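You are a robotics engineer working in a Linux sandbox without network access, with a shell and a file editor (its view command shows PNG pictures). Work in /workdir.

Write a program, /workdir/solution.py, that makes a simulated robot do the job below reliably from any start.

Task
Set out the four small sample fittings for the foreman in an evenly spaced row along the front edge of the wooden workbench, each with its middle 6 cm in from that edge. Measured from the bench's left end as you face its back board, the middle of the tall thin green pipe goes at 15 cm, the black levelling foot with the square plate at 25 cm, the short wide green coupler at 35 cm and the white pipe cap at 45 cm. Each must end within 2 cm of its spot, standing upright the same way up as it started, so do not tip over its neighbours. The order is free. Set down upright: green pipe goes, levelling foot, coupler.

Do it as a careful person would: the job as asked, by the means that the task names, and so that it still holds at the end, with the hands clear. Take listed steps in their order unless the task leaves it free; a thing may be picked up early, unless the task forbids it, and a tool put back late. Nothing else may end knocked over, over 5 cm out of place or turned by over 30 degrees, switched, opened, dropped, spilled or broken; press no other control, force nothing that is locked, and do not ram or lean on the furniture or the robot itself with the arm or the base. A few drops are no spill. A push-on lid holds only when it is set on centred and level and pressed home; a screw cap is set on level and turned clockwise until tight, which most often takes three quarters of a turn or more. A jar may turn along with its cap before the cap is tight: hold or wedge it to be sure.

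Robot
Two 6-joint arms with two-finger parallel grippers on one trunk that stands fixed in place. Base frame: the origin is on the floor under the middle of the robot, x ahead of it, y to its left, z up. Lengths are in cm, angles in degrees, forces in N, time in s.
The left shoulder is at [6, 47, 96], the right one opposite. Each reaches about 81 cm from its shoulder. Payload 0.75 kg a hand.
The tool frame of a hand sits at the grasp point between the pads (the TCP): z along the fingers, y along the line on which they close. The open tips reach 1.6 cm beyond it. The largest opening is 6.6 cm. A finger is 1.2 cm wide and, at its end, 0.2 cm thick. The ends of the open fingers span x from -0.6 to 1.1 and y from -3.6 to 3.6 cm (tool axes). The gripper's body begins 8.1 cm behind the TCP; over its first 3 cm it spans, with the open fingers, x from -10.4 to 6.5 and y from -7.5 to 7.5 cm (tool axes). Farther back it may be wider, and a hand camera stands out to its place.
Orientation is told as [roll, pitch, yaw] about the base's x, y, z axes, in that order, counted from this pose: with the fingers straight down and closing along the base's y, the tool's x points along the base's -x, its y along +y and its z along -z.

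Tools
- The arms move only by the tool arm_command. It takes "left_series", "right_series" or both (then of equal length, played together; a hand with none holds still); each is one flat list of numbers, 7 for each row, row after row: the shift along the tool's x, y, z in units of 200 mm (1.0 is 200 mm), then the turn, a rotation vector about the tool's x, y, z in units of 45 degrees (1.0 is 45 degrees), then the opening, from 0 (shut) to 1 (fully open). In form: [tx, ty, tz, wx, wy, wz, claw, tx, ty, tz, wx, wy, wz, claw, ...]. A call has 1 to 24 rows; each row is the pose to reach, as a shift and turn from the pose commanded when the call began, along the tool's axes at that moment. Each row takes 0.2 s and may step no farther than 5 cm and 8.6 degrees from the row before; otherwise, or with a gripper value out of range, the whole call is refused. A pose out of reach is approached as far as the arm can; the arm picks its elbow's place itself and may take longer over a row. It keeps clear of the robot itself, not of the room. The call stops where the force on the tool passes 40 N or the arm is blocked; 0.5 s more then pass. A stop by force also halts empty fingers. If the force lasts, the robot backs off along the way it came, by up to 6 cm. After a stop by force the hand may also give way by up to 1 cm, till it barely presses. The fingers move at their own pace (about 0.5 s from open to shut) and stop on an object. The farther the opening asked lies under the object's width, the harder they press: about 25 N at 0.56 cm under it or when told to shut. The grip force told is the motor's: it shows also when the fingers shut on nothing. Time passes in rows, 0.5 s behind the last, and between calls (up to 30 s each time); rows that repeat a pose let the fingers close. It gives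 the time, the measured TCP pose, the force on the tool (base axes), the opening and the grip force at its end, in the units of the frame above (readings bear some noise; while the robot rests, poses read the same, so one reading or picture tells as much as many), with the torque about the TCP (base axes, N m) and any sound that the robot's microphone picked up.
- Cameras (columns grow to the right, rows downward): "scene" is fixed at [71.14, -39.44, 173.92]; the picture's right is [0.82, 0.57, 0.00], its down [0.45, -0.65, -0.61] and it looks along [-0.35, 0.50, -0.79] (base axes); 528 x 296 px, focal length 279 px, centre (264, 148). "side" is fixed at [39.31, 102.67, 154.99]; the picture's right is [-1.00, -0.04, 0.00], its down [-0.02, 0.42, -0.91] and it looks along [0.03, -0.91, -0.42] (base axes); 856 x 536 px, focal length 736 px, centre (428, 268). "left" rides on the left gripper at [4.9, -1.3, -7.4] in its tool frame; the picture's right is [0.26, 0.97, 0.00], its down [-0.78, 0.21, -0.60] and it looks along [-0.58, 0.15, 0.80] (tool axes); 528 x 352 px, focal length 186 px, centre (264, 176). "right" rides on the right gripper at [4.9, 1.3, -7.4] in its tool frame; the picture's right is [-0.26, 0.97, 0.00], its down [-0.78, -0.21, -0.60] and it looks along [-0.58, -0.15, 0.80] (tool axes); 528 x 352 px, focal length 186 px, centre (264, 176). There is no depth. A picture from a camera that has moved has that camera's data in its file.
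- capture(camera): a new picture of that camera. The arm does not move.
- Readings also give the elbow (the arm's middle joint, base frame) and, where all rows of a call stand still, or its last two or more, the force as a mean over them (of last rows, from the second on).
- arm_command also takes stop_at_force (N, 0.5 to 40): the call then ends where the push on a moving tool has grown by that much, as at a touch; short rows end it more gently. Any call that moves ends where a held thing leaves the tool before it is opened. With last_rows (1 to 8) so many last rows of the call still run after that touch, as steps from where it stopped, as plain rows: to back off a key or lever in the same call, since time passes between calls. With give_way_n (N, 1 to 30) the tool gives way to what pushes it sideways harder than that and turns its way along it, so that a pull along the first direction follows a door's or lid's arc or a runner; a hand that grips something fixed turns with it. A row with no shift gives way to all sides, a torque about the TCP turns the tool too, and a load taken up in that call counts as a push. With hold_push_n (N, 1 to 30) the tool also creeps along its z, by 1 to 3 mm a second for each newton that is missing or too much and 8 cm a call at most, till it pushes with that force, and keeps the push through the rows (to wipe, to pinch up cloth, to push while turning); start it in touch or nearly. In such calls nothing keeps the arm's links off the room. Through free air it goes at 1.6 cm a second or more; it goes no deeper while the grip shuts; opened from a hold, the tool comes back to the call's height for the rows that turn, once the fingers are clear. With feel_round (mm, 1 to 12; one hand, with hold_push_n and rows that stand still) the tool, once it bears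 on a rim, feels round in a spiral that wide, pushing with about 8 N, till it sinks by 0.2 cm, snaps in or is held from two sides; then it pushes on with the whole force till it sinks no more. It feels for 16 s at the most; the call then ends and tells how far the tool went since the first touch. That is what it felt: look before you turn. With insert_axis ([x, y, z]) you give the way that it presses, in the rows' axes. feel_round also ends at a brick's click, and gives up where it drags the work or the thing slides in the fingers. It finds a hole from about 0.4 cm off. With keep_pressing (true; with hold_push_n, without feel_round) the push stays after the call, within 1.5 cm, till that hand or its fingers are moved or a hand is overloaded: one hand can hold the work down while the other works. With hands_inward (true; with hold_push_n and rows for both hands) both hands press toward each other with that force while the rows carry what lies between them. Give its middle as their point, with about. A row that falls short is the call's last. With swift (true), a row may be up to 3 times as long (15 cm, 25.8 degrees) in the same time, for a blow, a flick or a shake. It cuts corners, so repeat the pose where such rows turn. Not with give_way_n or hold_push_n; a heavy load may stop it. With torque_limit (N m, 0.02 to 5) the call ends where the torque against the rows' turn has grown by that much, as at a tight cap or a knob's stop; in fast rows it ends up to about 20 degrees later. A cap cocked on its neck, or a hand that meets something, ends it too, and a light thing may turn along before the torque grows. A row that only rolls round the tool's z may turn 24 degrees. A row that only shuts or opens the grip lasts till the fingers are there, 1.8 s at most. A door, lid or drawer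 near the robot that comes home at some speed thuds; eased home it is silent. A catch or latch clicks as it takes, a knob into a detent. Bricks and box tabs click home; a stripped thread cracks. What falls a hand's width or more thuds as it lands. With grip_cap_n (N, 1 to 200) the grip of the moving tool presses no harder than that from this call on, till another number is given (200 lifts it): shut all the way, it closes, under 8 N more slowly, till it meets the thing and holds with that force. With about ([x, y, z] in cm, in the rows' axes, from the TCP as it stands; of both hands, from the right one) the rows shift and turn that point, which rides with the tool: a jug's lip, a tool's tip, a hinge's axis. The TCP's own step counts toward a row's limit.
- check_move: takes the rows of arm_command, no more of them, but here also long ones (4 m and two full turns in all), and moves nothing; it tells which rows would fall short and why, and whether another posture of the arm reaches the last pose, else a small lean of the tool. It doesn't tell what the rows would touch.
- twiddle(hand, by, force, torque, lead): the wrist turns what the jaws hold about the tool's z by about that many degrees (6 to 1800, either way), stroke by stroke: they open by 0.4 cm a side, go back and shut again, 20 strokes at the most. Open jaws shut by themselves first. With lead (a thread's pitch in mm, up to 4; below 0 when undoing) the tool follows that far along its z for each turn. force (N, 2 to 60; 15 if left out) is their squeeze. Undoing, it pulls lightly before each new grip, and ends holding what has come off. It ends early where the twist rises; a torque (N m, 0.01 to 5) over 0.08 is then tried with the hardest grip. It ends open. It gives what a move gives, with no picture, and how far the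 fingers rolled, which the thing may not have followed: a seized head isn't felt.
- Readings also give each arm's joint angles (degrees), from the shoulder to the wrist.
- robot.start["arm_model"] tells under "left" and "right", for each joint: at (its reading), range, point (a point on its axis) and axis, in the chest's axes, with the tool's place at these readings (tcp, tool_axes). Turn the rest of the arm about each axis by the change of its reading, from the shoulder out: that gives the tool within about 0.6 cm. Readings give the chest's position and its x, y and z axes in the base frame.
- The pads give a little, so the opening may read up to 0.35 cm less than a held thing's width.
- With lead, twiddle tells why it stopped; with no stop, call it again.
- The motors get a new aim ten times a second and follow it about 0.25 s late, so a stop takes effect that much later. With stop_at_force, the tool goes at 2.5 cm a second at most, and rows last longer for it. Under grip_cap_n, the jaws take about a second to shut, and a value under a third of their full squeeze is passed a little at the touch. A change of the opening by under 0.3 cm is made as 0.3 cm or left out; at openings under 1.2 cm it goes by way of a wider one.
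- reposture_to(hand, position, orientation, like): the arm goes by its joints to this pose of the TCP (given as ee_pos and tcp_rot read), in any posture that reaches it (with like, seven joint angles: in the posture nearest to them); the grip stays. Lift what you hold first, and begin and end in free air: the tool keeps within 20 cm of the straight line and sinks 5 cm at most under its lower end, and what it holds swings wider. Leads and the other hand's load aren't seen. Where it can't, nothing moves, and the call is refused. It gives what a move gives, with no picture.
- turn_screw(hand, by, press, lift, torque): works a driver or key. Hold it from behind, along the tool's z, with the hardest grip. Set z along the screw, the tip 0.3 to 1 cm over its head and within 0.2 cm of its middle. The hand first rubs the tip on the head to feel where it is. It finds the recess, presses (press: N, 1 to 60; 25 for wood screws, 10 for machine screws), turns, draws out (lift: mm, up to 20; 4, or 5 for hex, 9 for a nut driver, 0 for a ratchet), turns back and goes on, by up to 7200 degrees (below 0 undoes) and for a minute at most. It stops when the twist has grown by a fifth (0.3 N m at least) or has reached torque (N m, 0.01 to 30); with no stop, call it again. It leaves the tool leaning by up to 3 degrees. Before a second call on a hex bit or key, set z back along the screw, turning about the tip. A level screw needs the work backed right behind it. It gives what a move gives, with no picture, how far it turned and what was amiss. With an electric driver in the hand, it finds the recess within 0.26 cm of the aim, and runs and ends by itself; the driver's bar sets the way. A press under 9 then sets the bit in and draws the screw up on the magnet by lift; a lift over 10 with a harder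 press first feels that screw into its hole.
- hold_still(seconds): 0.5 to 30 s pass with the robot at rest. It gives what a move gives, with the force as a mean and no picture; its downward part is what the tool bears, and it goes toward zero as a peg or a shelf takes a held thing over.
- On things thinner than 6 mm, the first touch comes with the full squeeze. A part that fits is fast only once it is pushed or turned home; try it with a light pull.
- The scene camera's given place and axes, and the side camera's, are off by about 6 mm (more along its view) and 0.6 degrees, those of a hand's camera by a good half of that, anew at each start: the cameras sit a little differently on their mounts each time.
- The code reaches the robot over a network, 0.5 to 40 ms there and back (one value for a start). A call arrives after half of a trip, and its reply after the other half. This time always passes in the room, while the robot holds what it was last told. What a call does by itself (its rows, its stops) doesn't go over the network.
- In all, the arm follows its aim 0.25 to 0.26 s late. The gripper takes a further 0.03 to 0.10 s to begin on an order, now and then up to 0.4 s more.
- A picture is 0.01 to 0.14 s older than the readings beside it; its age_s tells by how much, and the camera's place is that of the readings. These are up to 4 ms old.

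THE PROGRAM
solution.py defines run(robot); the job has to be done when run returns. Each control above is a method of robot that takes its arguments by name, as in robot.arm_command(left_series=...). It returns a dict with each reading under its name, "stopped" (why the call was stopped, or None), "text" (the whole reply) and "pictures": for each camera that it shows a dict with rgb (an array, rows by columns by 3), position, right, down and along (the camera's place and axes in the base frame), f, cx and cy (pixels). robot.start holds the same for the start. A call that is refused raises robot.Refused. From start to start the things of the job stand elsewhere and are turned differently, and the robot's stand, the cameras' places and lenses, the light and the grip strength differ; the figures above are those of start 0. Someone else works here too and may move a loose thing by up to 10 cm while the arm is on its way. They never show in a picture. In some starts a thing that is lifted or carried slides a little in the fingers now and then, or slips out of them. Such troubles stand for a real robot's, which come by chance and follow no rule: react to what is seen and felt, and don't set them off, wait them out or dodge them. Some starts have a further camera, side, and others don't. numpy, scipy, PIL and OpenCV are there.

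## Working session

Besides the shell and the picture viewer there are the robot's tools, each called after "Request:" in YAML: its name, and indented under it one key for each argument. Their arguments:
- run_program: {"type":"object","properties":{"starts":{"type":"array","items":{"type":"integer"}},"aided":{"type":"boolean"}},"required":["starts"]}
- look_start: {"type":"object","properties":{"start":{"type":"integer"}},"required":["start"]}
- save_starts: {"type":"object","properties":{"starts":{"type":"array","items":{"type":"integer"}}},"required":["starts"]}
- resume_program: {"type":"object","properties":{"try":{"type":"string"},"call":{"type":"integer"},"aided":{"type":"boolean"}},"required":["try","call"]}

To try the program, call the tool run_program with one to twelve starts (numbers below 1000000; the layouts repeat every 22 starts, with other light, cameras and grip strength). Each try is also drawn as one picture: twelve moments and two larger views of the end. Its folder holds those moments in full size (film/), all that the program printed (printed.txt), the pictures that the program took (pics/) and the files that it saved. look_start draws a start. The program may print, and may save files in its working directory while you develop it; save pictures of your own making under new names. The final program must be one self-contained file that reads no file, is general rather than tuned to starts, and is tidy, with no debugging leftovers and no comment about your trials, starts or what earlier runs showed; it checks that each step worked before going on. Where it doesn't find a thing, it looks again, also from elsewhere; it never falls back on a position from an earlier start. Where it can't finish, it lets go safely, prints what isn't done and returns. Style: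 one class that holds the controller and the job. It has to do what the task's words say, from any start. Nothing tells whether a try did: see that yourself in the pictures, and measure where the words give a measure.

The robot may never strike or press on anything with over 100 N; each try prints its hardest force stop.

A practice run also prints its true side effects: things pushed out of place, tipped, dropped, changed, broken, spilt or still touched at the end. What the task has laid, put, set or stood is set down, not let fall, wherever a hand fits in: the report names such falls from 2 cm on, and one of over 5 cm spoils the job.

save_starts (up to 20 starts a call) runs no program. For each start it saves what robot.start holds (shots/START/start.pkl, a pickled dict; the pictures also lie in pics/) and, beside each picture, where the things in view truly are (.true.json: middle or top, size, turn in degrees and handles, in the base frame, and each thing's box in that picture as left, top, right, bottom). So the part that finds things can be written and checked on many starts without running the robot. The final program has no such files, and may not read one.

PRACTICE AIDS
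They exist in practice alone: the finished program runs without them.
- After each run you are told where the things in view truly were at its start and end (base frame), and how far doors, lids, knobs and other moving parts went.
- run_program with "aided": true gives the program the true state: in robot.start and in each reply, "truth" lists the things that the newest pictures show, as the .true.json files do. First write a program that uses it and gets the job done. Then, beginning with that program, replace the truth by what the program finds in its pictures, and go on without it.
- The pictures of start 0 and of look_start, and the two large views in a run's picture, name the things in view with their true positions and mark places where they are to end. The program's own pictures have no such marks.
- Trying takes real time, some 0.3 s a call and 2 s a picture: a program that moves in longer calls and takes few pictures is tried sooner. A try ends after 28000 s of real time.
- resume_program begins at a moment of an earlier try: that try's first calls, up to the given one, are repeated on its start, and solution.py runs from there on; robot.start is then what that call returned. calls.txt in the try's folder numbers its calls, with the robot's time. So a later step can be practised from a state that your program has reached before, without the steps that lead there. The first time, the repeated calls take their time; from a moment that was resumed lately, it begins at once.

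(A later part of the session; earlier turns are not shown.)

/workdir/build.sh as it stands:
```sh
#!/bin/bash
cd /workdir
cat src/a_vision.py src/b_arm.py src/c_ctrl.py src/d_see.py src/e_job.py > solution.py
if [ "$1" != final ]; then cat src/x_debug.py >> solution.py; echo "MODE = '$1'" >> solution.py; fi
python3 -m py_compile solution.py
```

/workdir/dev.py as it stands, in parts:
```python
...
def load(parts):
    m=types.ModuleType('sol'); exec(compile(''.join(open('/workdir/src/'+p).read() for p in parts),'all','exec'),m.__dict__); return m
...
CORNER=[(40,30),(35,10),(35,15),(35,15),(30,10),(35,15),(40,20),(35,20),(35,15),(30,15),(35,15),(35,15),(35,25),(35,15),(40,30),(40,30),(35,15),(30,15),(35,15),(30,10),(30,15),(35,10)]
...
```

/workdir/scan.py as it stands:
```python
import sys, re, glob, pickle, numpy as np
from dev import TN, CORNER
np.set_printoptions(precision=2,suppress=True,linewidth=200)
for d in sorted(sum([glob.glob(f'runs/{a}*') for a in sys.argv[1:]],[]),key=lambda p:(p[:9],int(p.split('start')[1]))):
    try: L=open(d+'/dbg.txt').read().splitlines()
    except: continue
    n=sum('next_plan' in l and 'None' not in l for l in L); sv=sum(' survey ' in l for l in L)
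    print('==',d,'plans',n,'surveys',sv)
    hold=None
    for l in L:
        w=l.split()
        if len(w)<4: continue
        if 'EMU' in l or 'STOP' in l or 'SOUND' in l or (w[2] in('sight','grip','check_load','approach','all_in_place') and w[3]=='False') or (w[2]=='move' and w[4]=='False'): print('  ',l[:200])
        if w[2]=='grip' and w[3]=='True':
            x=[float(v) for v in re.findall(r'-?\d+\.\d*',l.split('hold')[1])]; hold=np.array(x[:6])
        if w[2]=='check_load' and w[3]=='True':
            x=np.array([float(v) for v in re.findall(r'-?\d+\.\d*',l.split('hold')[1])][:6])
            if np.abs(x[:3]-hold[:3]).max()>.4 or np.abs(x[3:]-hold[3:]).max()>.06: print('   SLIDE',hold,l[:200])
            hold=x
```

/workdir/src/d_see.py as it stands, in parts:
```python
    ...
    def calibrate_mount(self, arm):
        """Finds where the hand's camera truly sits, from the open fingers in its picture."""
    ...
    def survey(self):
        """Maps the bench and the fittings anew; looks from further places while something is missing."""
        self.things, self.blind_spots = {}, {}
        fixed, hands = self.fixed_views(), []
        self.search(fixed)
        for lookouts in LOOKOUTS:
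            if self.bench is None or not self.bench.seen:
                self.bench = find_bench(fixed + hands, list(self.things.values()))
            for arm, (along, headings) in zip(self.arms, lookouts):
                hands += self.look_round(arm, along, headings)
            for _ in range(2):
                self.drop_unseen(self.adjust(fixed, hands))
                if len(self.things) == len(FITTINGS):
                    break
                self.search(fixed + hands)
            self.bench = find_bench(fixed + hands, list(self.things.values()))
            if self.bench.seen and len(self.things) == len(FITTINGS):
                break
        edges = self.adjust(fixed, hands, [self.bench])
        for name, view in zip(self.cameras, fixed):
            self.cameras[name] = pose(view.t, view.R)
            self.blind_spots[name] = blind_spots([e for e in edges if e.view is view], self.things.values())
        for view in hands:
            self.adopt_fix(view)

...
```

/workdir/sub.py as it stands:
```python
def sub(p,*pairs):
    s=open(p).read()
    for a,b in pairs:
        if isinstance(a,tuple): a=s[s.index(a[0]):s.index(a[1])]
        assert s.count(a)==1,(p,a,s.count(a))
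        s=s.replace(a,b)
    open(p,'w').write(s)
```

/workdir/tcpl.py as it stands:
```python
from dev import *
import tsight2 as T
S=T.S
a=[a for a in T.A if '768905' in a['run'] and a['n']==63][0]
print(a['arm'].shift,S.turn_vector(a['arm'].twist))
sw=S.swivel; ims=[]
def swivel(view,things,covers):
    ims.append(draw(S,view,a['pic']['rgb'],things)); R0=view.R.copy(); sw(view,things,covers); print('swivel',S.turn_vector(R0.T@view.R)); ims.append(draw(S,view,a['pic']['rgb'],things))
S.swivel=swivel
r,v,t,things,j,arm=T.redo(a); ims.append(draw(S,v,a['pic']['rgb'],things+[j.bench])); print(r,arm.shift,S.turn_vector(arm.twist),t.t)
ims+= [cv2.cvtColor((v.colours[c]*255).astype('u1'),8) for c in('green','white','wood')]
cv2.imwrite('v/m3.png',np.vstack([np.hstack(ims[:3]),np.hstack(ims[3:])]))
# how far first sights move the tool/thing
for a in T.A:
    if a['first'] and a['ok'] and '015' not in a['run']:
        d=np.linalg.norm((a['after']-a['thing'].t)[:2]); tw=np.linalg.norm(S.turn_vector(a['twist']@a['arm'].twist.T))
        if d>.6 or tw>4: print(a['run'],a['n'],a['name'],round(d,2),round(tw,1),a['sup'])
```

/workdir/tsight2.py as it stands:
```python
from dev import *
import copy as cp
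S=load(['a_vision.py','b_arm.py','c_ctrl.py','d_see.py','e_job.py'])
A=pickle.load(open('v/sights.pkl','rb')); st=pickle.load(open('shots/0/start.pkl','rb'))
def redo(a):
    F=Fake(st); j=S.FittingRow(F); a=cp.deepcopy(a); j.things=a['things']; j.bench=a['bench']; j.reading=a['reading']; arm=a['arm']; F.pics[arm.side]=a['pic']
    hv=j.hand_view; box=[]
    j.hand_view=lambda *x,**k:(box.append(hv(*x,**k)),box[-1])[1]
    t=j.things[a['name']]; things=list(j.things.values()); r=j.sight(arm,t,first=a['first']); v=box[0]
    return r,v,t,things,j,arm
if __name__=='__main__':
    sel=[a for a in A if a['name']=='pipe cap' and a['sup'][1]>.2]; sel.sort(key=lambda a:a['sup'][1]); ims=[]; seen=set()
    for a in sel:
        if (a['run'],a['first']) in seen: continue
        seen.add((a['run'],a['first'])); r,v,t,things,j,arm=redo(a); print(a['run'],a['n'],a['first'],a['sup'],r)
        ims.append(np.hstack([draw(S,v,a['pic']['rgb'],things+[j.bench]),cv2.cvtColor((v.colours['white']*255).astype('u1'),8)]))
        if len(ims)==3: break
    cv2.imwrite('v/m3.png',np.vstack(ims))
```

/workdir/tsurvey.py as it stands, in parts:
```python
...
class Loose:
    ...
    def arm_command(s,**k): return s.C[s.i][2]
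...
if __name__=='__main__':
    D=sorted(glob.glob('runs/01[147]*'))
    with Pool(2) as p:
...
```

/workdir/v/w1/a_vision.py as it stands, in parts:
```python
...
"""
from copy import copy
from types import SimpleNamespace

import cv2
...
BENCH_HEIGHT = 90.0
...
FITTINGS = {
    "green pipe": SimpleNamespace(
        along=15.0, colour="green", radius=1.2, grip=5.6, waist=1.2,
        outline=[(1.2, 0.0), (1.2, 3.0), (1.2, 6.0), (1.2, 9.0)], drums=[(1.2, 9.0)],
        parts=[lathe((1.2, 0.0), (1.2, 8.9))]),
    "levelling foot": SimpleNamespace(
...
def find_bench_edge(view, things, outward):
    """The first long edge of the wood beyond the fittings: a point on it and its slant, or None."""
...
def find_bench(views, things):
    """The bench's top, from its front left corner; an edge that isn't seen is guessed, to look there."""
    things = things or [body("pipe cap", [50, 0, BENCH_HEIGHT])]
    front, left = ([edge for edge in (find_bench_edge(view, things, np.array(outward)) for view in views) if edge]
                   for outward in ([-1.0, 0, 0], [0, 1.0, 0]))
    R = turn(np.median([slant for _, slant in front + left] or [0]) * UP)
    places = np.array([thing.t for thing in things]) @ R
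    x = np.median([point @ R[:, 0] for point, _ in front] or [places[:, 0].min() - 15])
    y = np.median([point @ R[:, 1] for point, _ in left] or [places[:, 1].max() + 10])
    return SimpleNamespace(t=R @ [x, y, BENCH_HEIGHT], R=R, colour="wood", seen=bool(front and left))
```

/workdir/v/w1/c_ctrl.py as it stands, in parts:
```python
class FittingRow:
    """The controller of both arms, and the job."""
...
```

```bash
cd /workdir && cp v/sights.pkl v/sights_011_017.pkl && python3 tsight.py 018_start58 >/dev/null && mv v/sights.pkl v/sights_58.pkl && python3 - <<'E'
import pickle
A=pickle.load(open('v/sights_011_017.pkl','rb'))+pickle.load(open('v/sights_58.pkl','rb')); pickle.dump(A,open('v/sights.pkl','wb'))
E
sed -i "s/a=\[a for a in T.A if '768905' in a\['run'\] and a\['n'\]==63\]\[0\]/a=[a for a in T.A if sys.argv[1] in a['run'] and a['n']==int(sys.argv[2])][0]/; s/for c in('green','white','wood')/for c in('black','white','wood')/" tcpl.py && python3 tcpl.py start58 22; sed -n 1,60p runs/018_start58/dbg.txt | grep -v " move " | head -9 | cut -c1-220; ./build.sh noside
```

```text
[-0.29  1.33  1.11] [ 4.89  1.92 -2.79]
swivel [-3.2 -4.8  0. ]
False [-0.29  1.33  1.11] [ 4.89  1.92 -2.79] [50.25  0.12 90.  ]
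/011_start1105 22 levelling foot 0.0 4.1 ('foot', 0.99, 0.95)
/014_start2216 62 green pipe 0.14 4.1 ('pipe', 0.97, 1.0)
17_start768905 22 levelling foot 0.05 4.0 ('foot', 0.99, 1.0)
17_start768905 63 green coupler 1.6 6.9 ('pler', 0.67, 1.0)
17_start768905 151 pipe cap 0.16 4.4 (' cap', 0.85, 1.0)
5 10s search  pipe [62.36 13.03 90.  ] pler [ 52.3  -27.83  90.  ] foot [49.03 -1.2  90.  ]  cap [ 72.86 -64.82  90.  ]
17 40s search bench [40.18 42.19] True  pipe [ 21.87 -28.2 ] pler [ 11.77 -68.82] foot [  8.76 -42.15]  cap [ 14.49 -50.49]
17 40s survey bench [40.34 29.65] True  pipe [ 21.77 -15.72] pler [ 11.94 -56.34] foot [  8.79 -29.7 ]  cap [ 15.16 -38.04]
17 40s next_plan levelling foot left tilt 35 cost 0.5 stops [array([49.03, -0.09, 98.9 ]), array([46.26,  4.63, 98.9 ])]
21 50s all_in_place True ['green pipe', 'green coupler', 'levelling foot', 'pipe cap'] bench [40.34 29.65] True  pipe [ 21.81 -15.73] pler [ 11.94 -56.34] foot [  8.77 -29.71]  cap [ 15.18 -38.05]
22 50s sight False ('foot', 0.4, 0.9) shift [-0.29  1.33  1.11] twist [ 4.9  1.9 -2.8] at [50.25  0.12] true None
22 50s approach False
26 58s search bench [40.34 29.65] True  pipe [ 21.81 -16.04] pler [ 11.94 -56.64] foot [  8.56 -30.13]  cap [ 14.88 -38.1 ]
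40 90s survey bench [40.47 30.72] True  pipe [ 21.86 -15.79] pler [ 11.93 -56.56] foot [  8.82 -29.86]  cap [ 15.2  -38.21]
```

View /workdir/v/m3.png

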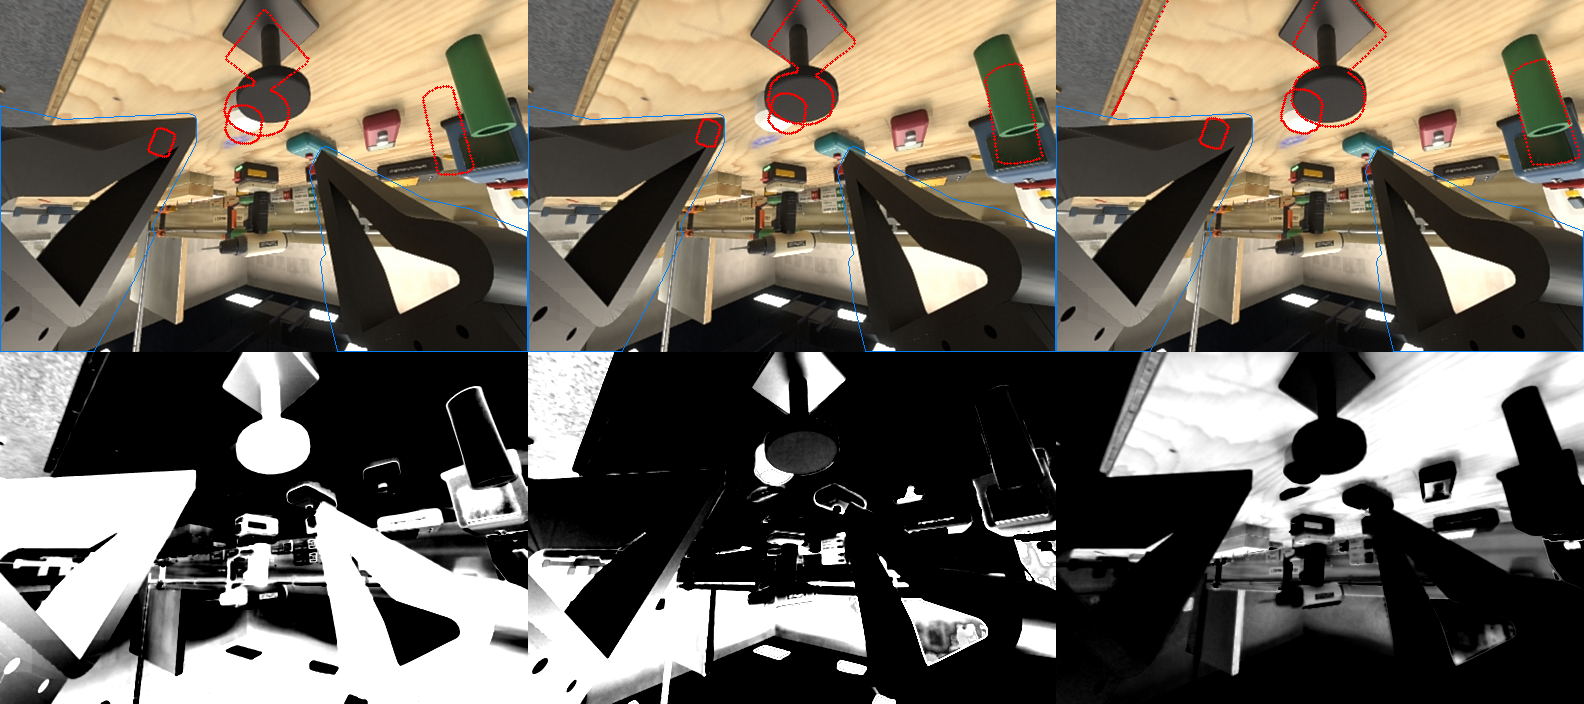

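Request:
run_program:
  starts: [58]
  aided: true

```text
start 58: the program ran to its end; ended at 254 s after 176 calls; force stops 0; side effects: none; picture: runs/019_start58/film.png
truly, at the start (base frame, cm): pipe stub middle [61.7, 14.3, 94.5], turned -100.0 degrees; levelling foot middle [48.8, 0.4, 93.7], turned 103.0 degrees; pipe coupler middle [51.9, -26.1, 92.1], turned -165.0 degrees; pipe cap middle [55.1, -7.9, 91.8], turned -18.0 degrees
truly, at the end (base frame, cm): pipe stub middle [46.1, 15.0, 94.5], turned -106.0 degrees; levelling foot middle [46.1, 5.0, 93.7], turned 104.0 degrees; pipe coupler middle [46.0, -4.7, 92.1], turned -155.0 degrees; pipe cap middle [46.2, -14.6, 91.8], turned 2.0 degrees
truly, parts that move: laser distance meter clear button slides from 0 (shut) to 4 (open) mm: -0 at the start, -0 to -0 on the way, -0 at the end; laser distance meter measure button slides from 0 (shut) to 4 (open) mm: -0 at the start, -0 to -0 on the way, -0 at the end; moisture meter power button slides from 0 (shut) to 4 (open) mm: -0 at the start, -0 to -0 on the way, -0 at the end; drill driver chuck turns from 0 (shut) to 360 (open) degrees: -0 at the start, -0 to -0 on the way, -0 at the end; drill driver trigger slides from 0 (shut) to 8 (open) mm: -0 at the start, -0 to -0 on the way, -0 at the end; drill driver direction switch slides from 0 (shut) to 12 (open) mm: 0 at the start, 0 to 0 on the way, 0 at the end; drill driver battery latch turns from 0 (shut) to 50 (open) degrees: 0 at the start, 0 to 0 on the way, 0 at the end; middle screw slides from 0 (shut) to 31 (open) mm: 0 at the start, 0 to 0 on the way, 0 at the end
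Done: the green pipe is 0.1 cm from its spot.
Done: the levelling foot is 0.2 cm from its spot.
Done: the green coupler is 0.4 cm from its spot.
Done: the pipe cap is 0.4 cm from its spot.
```

```bash
cd /workdir && ./build.sh final && cat > tedge.py <<'E'
from tsurvey import *
def one(arg):
    name,k,side,d=arg; S=types.ModuleType('s'); exec(''.join(open(name+'/'+p).read() for p in P),S.__dict__)
    s=int(d.split('start')[1]); st,L,M=pickle.load(open(d+'/log.pkl','rb')); R=Loose(st,L,k,side); j=S.FittingRow(R)
    for a in j.arms: j.calibrate_mount(a)
    j.reading=R.C[0][2]; j.withdraw=lambda a:None; j.move=lambda arm,*t,**kw:(setattr(j,'reading',R.arm_command()),True)[1]
    fb=S.find_bench; out=[]
    def find_bench(views,things):
        row=[]
        for ax,o in ((0,[-1.,0,0]),(1,[0,1.,0])):
            e=[S.find_bench_edge(v,things,np.array(o)) for v in views]; row.append(' '.join('   - ' if x is None else f'{x[0][ax]-CORNER[s%22][ax]:5.1f}' for x in e))
        out.append(' | '.join(row)); return fb(views,things)
    S.find_bench=find_bench; adj=j.adjust; sup=[]
    def adjust(f,h,b=()):
        e=adj(f,h,b)
        if len(b): sup.extend((int((x.points[:,0]==0).sum()),int((x.points[:,0]>0).sum())) for x in e if x.thing is b[0])
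        return e
    j.adjust=adjust
    try: j.survey()
    except Out: pass
    return f'{s:7d} '+'  ||  '.join(out)+f' left hits {[x[1] for x in sup]}'
if __name__=='__main__':
    D=sorted(glob.glob('runs/01[148]*'))
    with Pool(2) as p: print('\n'.join(p.map(one,[('src',float(sys.argv[1]),1,d) for d in D],1)))
E
python3 tedge.py 1
```

```text
   1100   1.0   0.4 |   0.7   0.1  ||   -0.2   0.1  -0.2    -     -    0.0 |  -0.2   0.1  -0.2   0.0    -    0.0 left hits [34, 38, 55, 59, 3, 20]
   1101  -0.3   0.6 |  -1.2  -0.2  ||    0.1   0.4    -     -     -    0.2 |   0.3   0.3    -    0.3    -    0.6 left hits [46, 20, 0, 67, 1, 25]
   1102  -0.4  -1.0 |  -1.2  -0.5  ||   -0.1   0.2   0.0   0.3    -    0.1 |   0.0  -0.4  -0.4  -0.6    -   -1.0 left hits [70, 35, 63, 66, 1, 34]
   1103   0.5    -  |    -   -0.2  ||    0.3    -    0.1    -     -    0.2 |    -   -0.3  -0.3  -0.6    -    0.1 left hits [0, 57, 64, 64, 0, 22]
   1104   1.7  -0.1 |  -0.7  -0.1  ||    0.1  -0.5   0.1   0.2    -    0.2 |  -0.2  -0.4    -   -0.6    -   -0.3 left hits [42, 49, 0, 48, 0, 24]
   1105  -1.2   0.9 |  -0.8  -0.3  ||   -0.0   0.3   0.0    -     -    0.0 |  -0.3  -0.5  -0.4  -0.5    -   -0.8 left hits [70, 53, 64, 62, 0, 21]
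   1106    -   -0.9 |  -0.5  -1.2  ||     -   -0.3   0.1   0.3    -   -0.0 |  -0.2  -0.4  -0.2  -0.3    -   -0.7 left hits [70, 53, 62, 66, 0, 27]
   1107  -0.6   1.2 |   0.8  -1.2  ||   -0.1   0.2  -0.2    -     -   -0.0 |  -0.2  -0.5  -0.0  -0.2    -   -0.2 left hits [45, 51, 54, 28, 0, 24]
   1108  -0.2   0.4 |  -0.2    -   ||   -0.1   0.5  -0.1    -     -    0.1 |  -0.0    -   -0.3  -0.3    -   -0.6 left hits [40, 8, 61, 64, 0, 30]
   1109   0.3   0.3 |    -    0.7  ||    0.3   0.3   0.2    -     -    0.0 |    -   -0.3  -0.7  -0.7    -   -0.2 left hits [0, 70, 57, 57, 0, 24]
   1110  -0.3   0.3 |   0.1   1.0  ||    0.1   0.4   0.3    -     -    0.3 |   0.1   0.4   0.1   0.1    -    0.1 left hits [40, 56, 63, 63, 0, 16]
   1111   0.1   0.4 |   0.5  -0.2  ||    0.2   0.2   0.1    -     -    0.2 |  -0.1   0.2   0.0   0.2    -    0.4 left hits [70, 62, 63, 63, 0, 31]
   2200   1.3   0.8 |  -0.9  -0.7  ||    0.2   0.3   0.3    -     -    0.2 |  -0.1  -0.0  -0.2  -0.2    -   -0.2 left hits [35, 52, 55, 41, 5, 16]
   2210   1.4  -0.1 |    -    0.1  ||    0.2   0.2  -0.0    -     -    0.3 |    -    0.3   0.0   0.0    -    0.0 left hits [0, 68, 61, 62, 0, 17]
   2212   0.2   0.2 |  -0.4   0.2  ||    0.2   0.2   0.0    -     -    0.2 |  -0.1   0.2  -0.1  -0.1    -    0.2 left hits [48, 48, 54, 35, 0, 28]
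   2213   0.2   0.2 |   0.3   0.9  ||   -0.1   0.2  -0.1    -     -   -0.1 |   0.1   0.1   0.3   0.3    -    0.1 left hits [70, 49, 59, 60, 0, 26]
   2214   0.7   0.1 |  -1.2   0.3  ||    0.4   0.4   0.4    -     -    0.2 |  -0.4  -0.1  -0.1  -0.0    -    0.0 left hits [34, 70, 54, 58, 0, 18]
   2215   0.7  -1.9 |    -   -1.3  ||    0.2  -0.1   0.2    -     -    0.2 |    -   -0.4  -0.4  -0.2    -   -0.3 left hits [21, 58, 56, 37, 0, 27]
   2216  -0.3   0.6 |  -1.4  -0.2  ||   -0.1  -0.1  -0.4    -     -   -0.3 |  -0.4  -0.1  -0.3  -0.3    -   -0.5 left hits [70, 58, 64, 64, 0, 26]
   2217  -0.7  -0.1 |    -    0.5  ||    0.4   0.4   0.2    -     -    0.1 |    -    0.0  -0.2  -0.1    -   -0.3 left hits [59, 44, 56, 61, 0, 32]
   2218   0.6   0.3 |   0.9  -0.6  ||    0.2  -0.1  -0.1    -     -   -0.1 |  -0.3   0.2  -0.1  -0.1    -   -0.1 left hits [70, 49, 62, 63, 0, 21]
   2219  -0.1   0.5 |   0.6  -0.9  ||    0.1   0.1  -0.1   0.1    -    0.0 |  -0.3  -0.4    -   -0.4    -   -0.5 left hits [51, 70, 0, 65, 0, 28]
   2220  -2.5   0.5 |    -    0.7  ||   -0.1   0.2   0.1    -     -   -0.0 |    -   -0.3  -0.1  -0.3    -    0.6 left hits [0, 54, 56, 28, 0, 26]
   2221  -0.6  -0.0 |    -    0.3  ||    0.1   0.4    -     -     -   -0.2 |    -   -0.0    -     -     -   -0.4 left hits [0, 59, 0, 0, 0, 25]
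   1004  -0.3  -0.0 |   0.4  -1.1  ||   -0.0  -0.0   0.3    -     -   -0.0 |   0.3   0.4   0.1   0.1    -    0.5 left hits [53, 53, 55, 58, 0, 30]
     37  -0.2   0.4 |  -0.2  -0.5  ||    0.2   0.5  -0.1    -     -    0.1 |  -0.1  -0.3  -0.4  -0.2    -   -0.2 left hits [51, 25, 56, 47, 0, 22]
     56   0.2   0.2 |  -0.1   0.0  ||    0.1   0.1  -0.0    -     -   -0.2 |  -0.1   0.2  -0.1  -0.1    -   -0.1 left hits [70, 49, 54, 40, 0, 20]
     58   0.5  -0.1 |  25.3  -0.9  ||    0.1   0.1    -     -     -     -  |    -   -0.2  -0.1  -3.7    -   -0.4 left hits [19, 47, 35, 64, 0, 38]
 654321  -2.4  -0.3 |  -3.0  -0.8  ||   -0.6  -0.3    -   -0.0    -   -0.3 |  -0.6  -0.7  -0.3  -0.7    -   -0.9 left hits [70, 28, 68, 67, 0, 27]
 768905   1.7  -0.2 |  -0.7   0.4  ||    0.8   0.5   0.5    -     -    0.4 |  -0.2  -0.3  -0.1  -0.1    -    0.8 left hits [61, 70, 64, 63, 0, 20]
```

```bash
cd /workdir && python3 - <<'E'
from sub import sub
sub('src/a_vision.py',('from copy import copy\n','from copy import copy\nfrom statistics import median_high, median_low\n'),
('''    x = np.median([point @ R[:, 0] for point, _ in front] or [places[:, 0].min() - 15])
    y = np.median([point @ R[:, 1] for point, _ in left] or [places[:, 1].max() + 10])
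    return SimpleNamespace(t=R @ [x, y, BENCH_HEIGHT], R=R, colour="wood", seen=bool(front and left))''',
'''    xs, ys = [point @ R[:, 0] for point, _ in front], [point @ R[:, 1] for point, _ in left]
    x, y = median_high(xs or [places[:, 0].min() - 15]), median_low(ys or [places[:, 1].max() + 10])
    agreeing = min(sum(abs(other - x) < 1.5 for other in xs), sum(abs(other - y) < 1.5 for other in ys))
    return SimpleNamespace(t=R @ [x, y, BENCH_HEIGHT], R=R, colour="wood", seen=agreeing > 0, confirmed=agreeing > 1)'''))
sub('src/d_see.py',('            if self.bench.seen and len(self.things) == len(FITTINGS):\n                break','            if self.bench.confirmed and len(self.things) == len(FITTINGS):\n                break'),
('looks from further places while something is missing."""','looks from further places while something is in doubt."""'))
E
sed -i "s/runs\/01\[147\]\*/runs\/01[148]*/" tsurvey.py; ./build.sh final && awk 'length>120' solution.py; time python3 tsurvey.py "[('src',1,1),('src',1,0)]"
```

```text
src 1 1 err [0.24 0.36 0.47] []
src 1 0 err [0.28 0.5  0.57] [(2221, 'round2', [], np.True_), (58, 'round2', [], np.True_)]
real	1m14.863s
user	2m17.523s
sys	0m3.404s
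```

```bash
cd /workdir && ./build.sh noside
```

```text
(no output)
```

Request:
run_program:
  starts: [2221,58]
  aided: true

```text
start 2221: the program ran to its end; ended at 286 s after 190 calls; force stops 0; side effects: none; picture: runs/020_start2221/film.png
truly, at the start (base frame, cm): pipe stub middle [57.5, 7.9, 94.5], turned 35.0 degrees; levelling foot middle [47.4, -14.4, 93.7], turned -52.0 degrees; pipe coupler middle [59.1, -38.7, 92.1], turned -71.0 degrees; pipe cap middle [48.9, -25.8, 91.8], turned -134.0 degrees; drill driver chuck middle [66.9, -49.0, 111.7], turned to -0.0 degrees (shut 0.0, open 360.0); drill driver trigger middle [72.4, -47.0, 106.6], slid to -0.0 (shut 0.0, open 0.8); drill driver battery latch middle [69.1, -48.1, 93.8], turned to 0.0 degrees (shut 0.0, open 50.0); drill driver direction switch middle [74.4, -46.9, 108.5], slid to 0.0 (shut 0.0, open 1.2); drill driver middle [75.8, -45.7, 104.9], turned 110.0 degrees; moisture meter power button middle [67.2, -26.3, 93.5], slid to -0.0 (shut 0.0, open 0.4); moisture meter middle [69.6, -25.9, 91.5], turned -80.0 degrees; battery pack middle [75.0, -46.0, 92.6], turned 110.0 degrees; laser distance meter clear button middle [66.2, -13.6, 93.3], slid to -0.0 (shut 0.0, open 0.4)
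truly, at the end (base frame, cm): pipe stub middle [41.3, -5.3, 94.5], turned 9.0 degrees; levelling foot middle [41.1, -14.9, 93.7], turned -43.0 degrees; pipe coupler middle [41.1, -24.5, 92.1], turned -24.0 degrees; pipe cap middle [41.3, -34.5, 91.8], turned -138.0 degrees
truly, parts that move: drill driver chuck turns from 0 (shut) to 360 (open) degrees: -0 at the start, -0 to -0 on the way, -0 at the end; drill driver trigger slides from 0 (shut) to 8 (open) mm: -0 at the start, -0 to -0 on the way, -0 at the end; drill driver battery latch turns from 0 (shut) to 50 (open) degrees: 0 at the start, 0 to 0 on the way, 0 at the end; drill driver direction switch slides from 0 (shut) to 12 (open) mm: 0 at the start, 0 to 0 on the way, 0 at the end; moisture meter power button slides from 0 (shut) to 4 (open) mm: -0 at the start, -0 to -0 on the way, -0 at the end; laser distance meter clear button slides from 0 (shut) to 4 (open) mm: -0 at the start, -0 to -0 on the way, -0 at the end; laser distance meter measure button slides from 0 (shut) to 4 (open) mm: -0 at the start, -0 to -0 on the way, -0 at the end; laser level switch turns from 0 (shut) to 50 (open) degrees: -0 at the start, -0 to -0 on the way, -0 at the end
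Done: the green pipe is 0.4 cm from its spot.
Done: the levelling foot is 0.2 cm from its spot.
Done: the green coupler is 0.4 cm from its spot.
Done: the pipe cap is 0.4 cm from its spot.

start 58: the program ran to its end; ended at 256 s after 179 calls; force stops 0; side effects: none; picture: runs/020_start58/film.png
truly, at the start (base frame, cm): pipe stub middle [61.7, 14.3, 94.5], turned -100.0 degrees; levelling foot middle [48.8, 0.4, 93.7], turned 103.0 degrees; pipe coupler middle [51.9, -26.1, 92.1], turned -165.0 degrees; pipe cap middle [55.1, -7.9, 91.8], turned -18.0 degrees
truly, at the end (base frame, cm): pipe stub middle [46.3, 15.1, 94.5], turned -106.0 degrees; levelling foot middle [46.0, 5.0, 93.7], turned 104.0 degrees; pipe coupler middle [46.0, -4.5, 92.1], turned -155.0 degrees; pipe cap middle [46.3, -14.5, 91.8], turned -36.0 degrees
truly, parts that move: laser distance meter clear button slides from 0 (shut) to 4 (open) mm: -0 at the start, -0 to -0 on the way, -0 at the end; laser distance meter measure button slides from 0 (shut) to 4 (open) mm: -0 at the start, -0 to -0 on the way, -0 at the end; moisture meter power button slides from 0 (shut) to 4 (open) mm: -0 at the start, -0 to -0 on the way, -0 at the end; drill driver chuck turns from 0 (shut) to 360 (open) degrees: -0 at the start, -0 to -0 on the way, -0 at the end; drill driver trigger slides from 0 (shut) to 8 (open) mm: -0 at the start, -0 to -0 on the way, -0 at the end; drill driver direction switch slides from 0 (shut) to 12 (open) mm: 0 at the start, 0 to 0 on the way, 0 at the end; drill driver battery latch turns from 0 (shut) to 50 (open) degrees: 0 at the start, 0 to 0 on the way, 0 at the end; middle screw slides from 0 (shut) to 31 (open) mm: 0 at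 the start, 0 to 0 on the way, 0 at the end
Done: the green pipe is 0.3 cm from its spot.
Done: the levelling foot is 0.2 cm from its spot.
Done: the green coupler is 0.4 cm from its spot.
Done: the pipe cap is 0.4 cm from its spot.
```

```bash
cd /workdir && ./build.sh final && cp solution.py v/solution_final_b.py && python3 scan.py 020; grep -h survey runs/020*/dbg.txt | cut -c1-200
```

```text
== runs/020_start58 plans 4 surveys 2
   163 223s all_in_place False ['green pipe', 'green coupler', 'levelling foot'] bench [40.61 30.51] True  pipe [  6.36 -15.05] e[0.54 0.31] pler [  6.09 -34.3 ] e[0.4  0.66] foot [  6.07 -25.29] e[0.46 
== runs/020_start2221 plans 4 surveys 2
15 36s survey bench [35.09  9.97] True  foot [ 12.42 -24.61] e[ 0.05 -0.26]  cap [ 13.94 -36.12] e[ 0.04 -0.38] pipe [22.59 -2.11] e[ 0.18 -0.09] pler [ 24.23 -49.06] e[ 0.1  -0.45]
189 284s survey bench [34.81  9.72] True  pipe [  6.3  -15.33] e[-0.2 -0.3] pler [  6.15 -34.62] e[-0.15 -0.4 ]  cap [  6.32 -44.69] e[-0.18 -0.47] foot [  6.14 -24.99] e[-0.16 -0.37]
17 40s survey bench [40.61 30.51] True  pipe [ 21.83 -15.77] e[0.6  0.26] pler [ 11.94 -56.45] e[0.16 0.06] foot [  8.83 -29.79] e[0.38 0.25]  cap [ 15.18 -38.18] e[0.36 0.11]
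178 253s survey bench [40.49 30.19] True  pipe [  6.28 -14.97] e[0.27 0.04] pler [  6.01 -34.69] e[ 0.03 -0.08] foot [  6.   -25.05] e[0.15 0.06]  cap [  6.27 -44.72] e[-0.14 -0.11]
```

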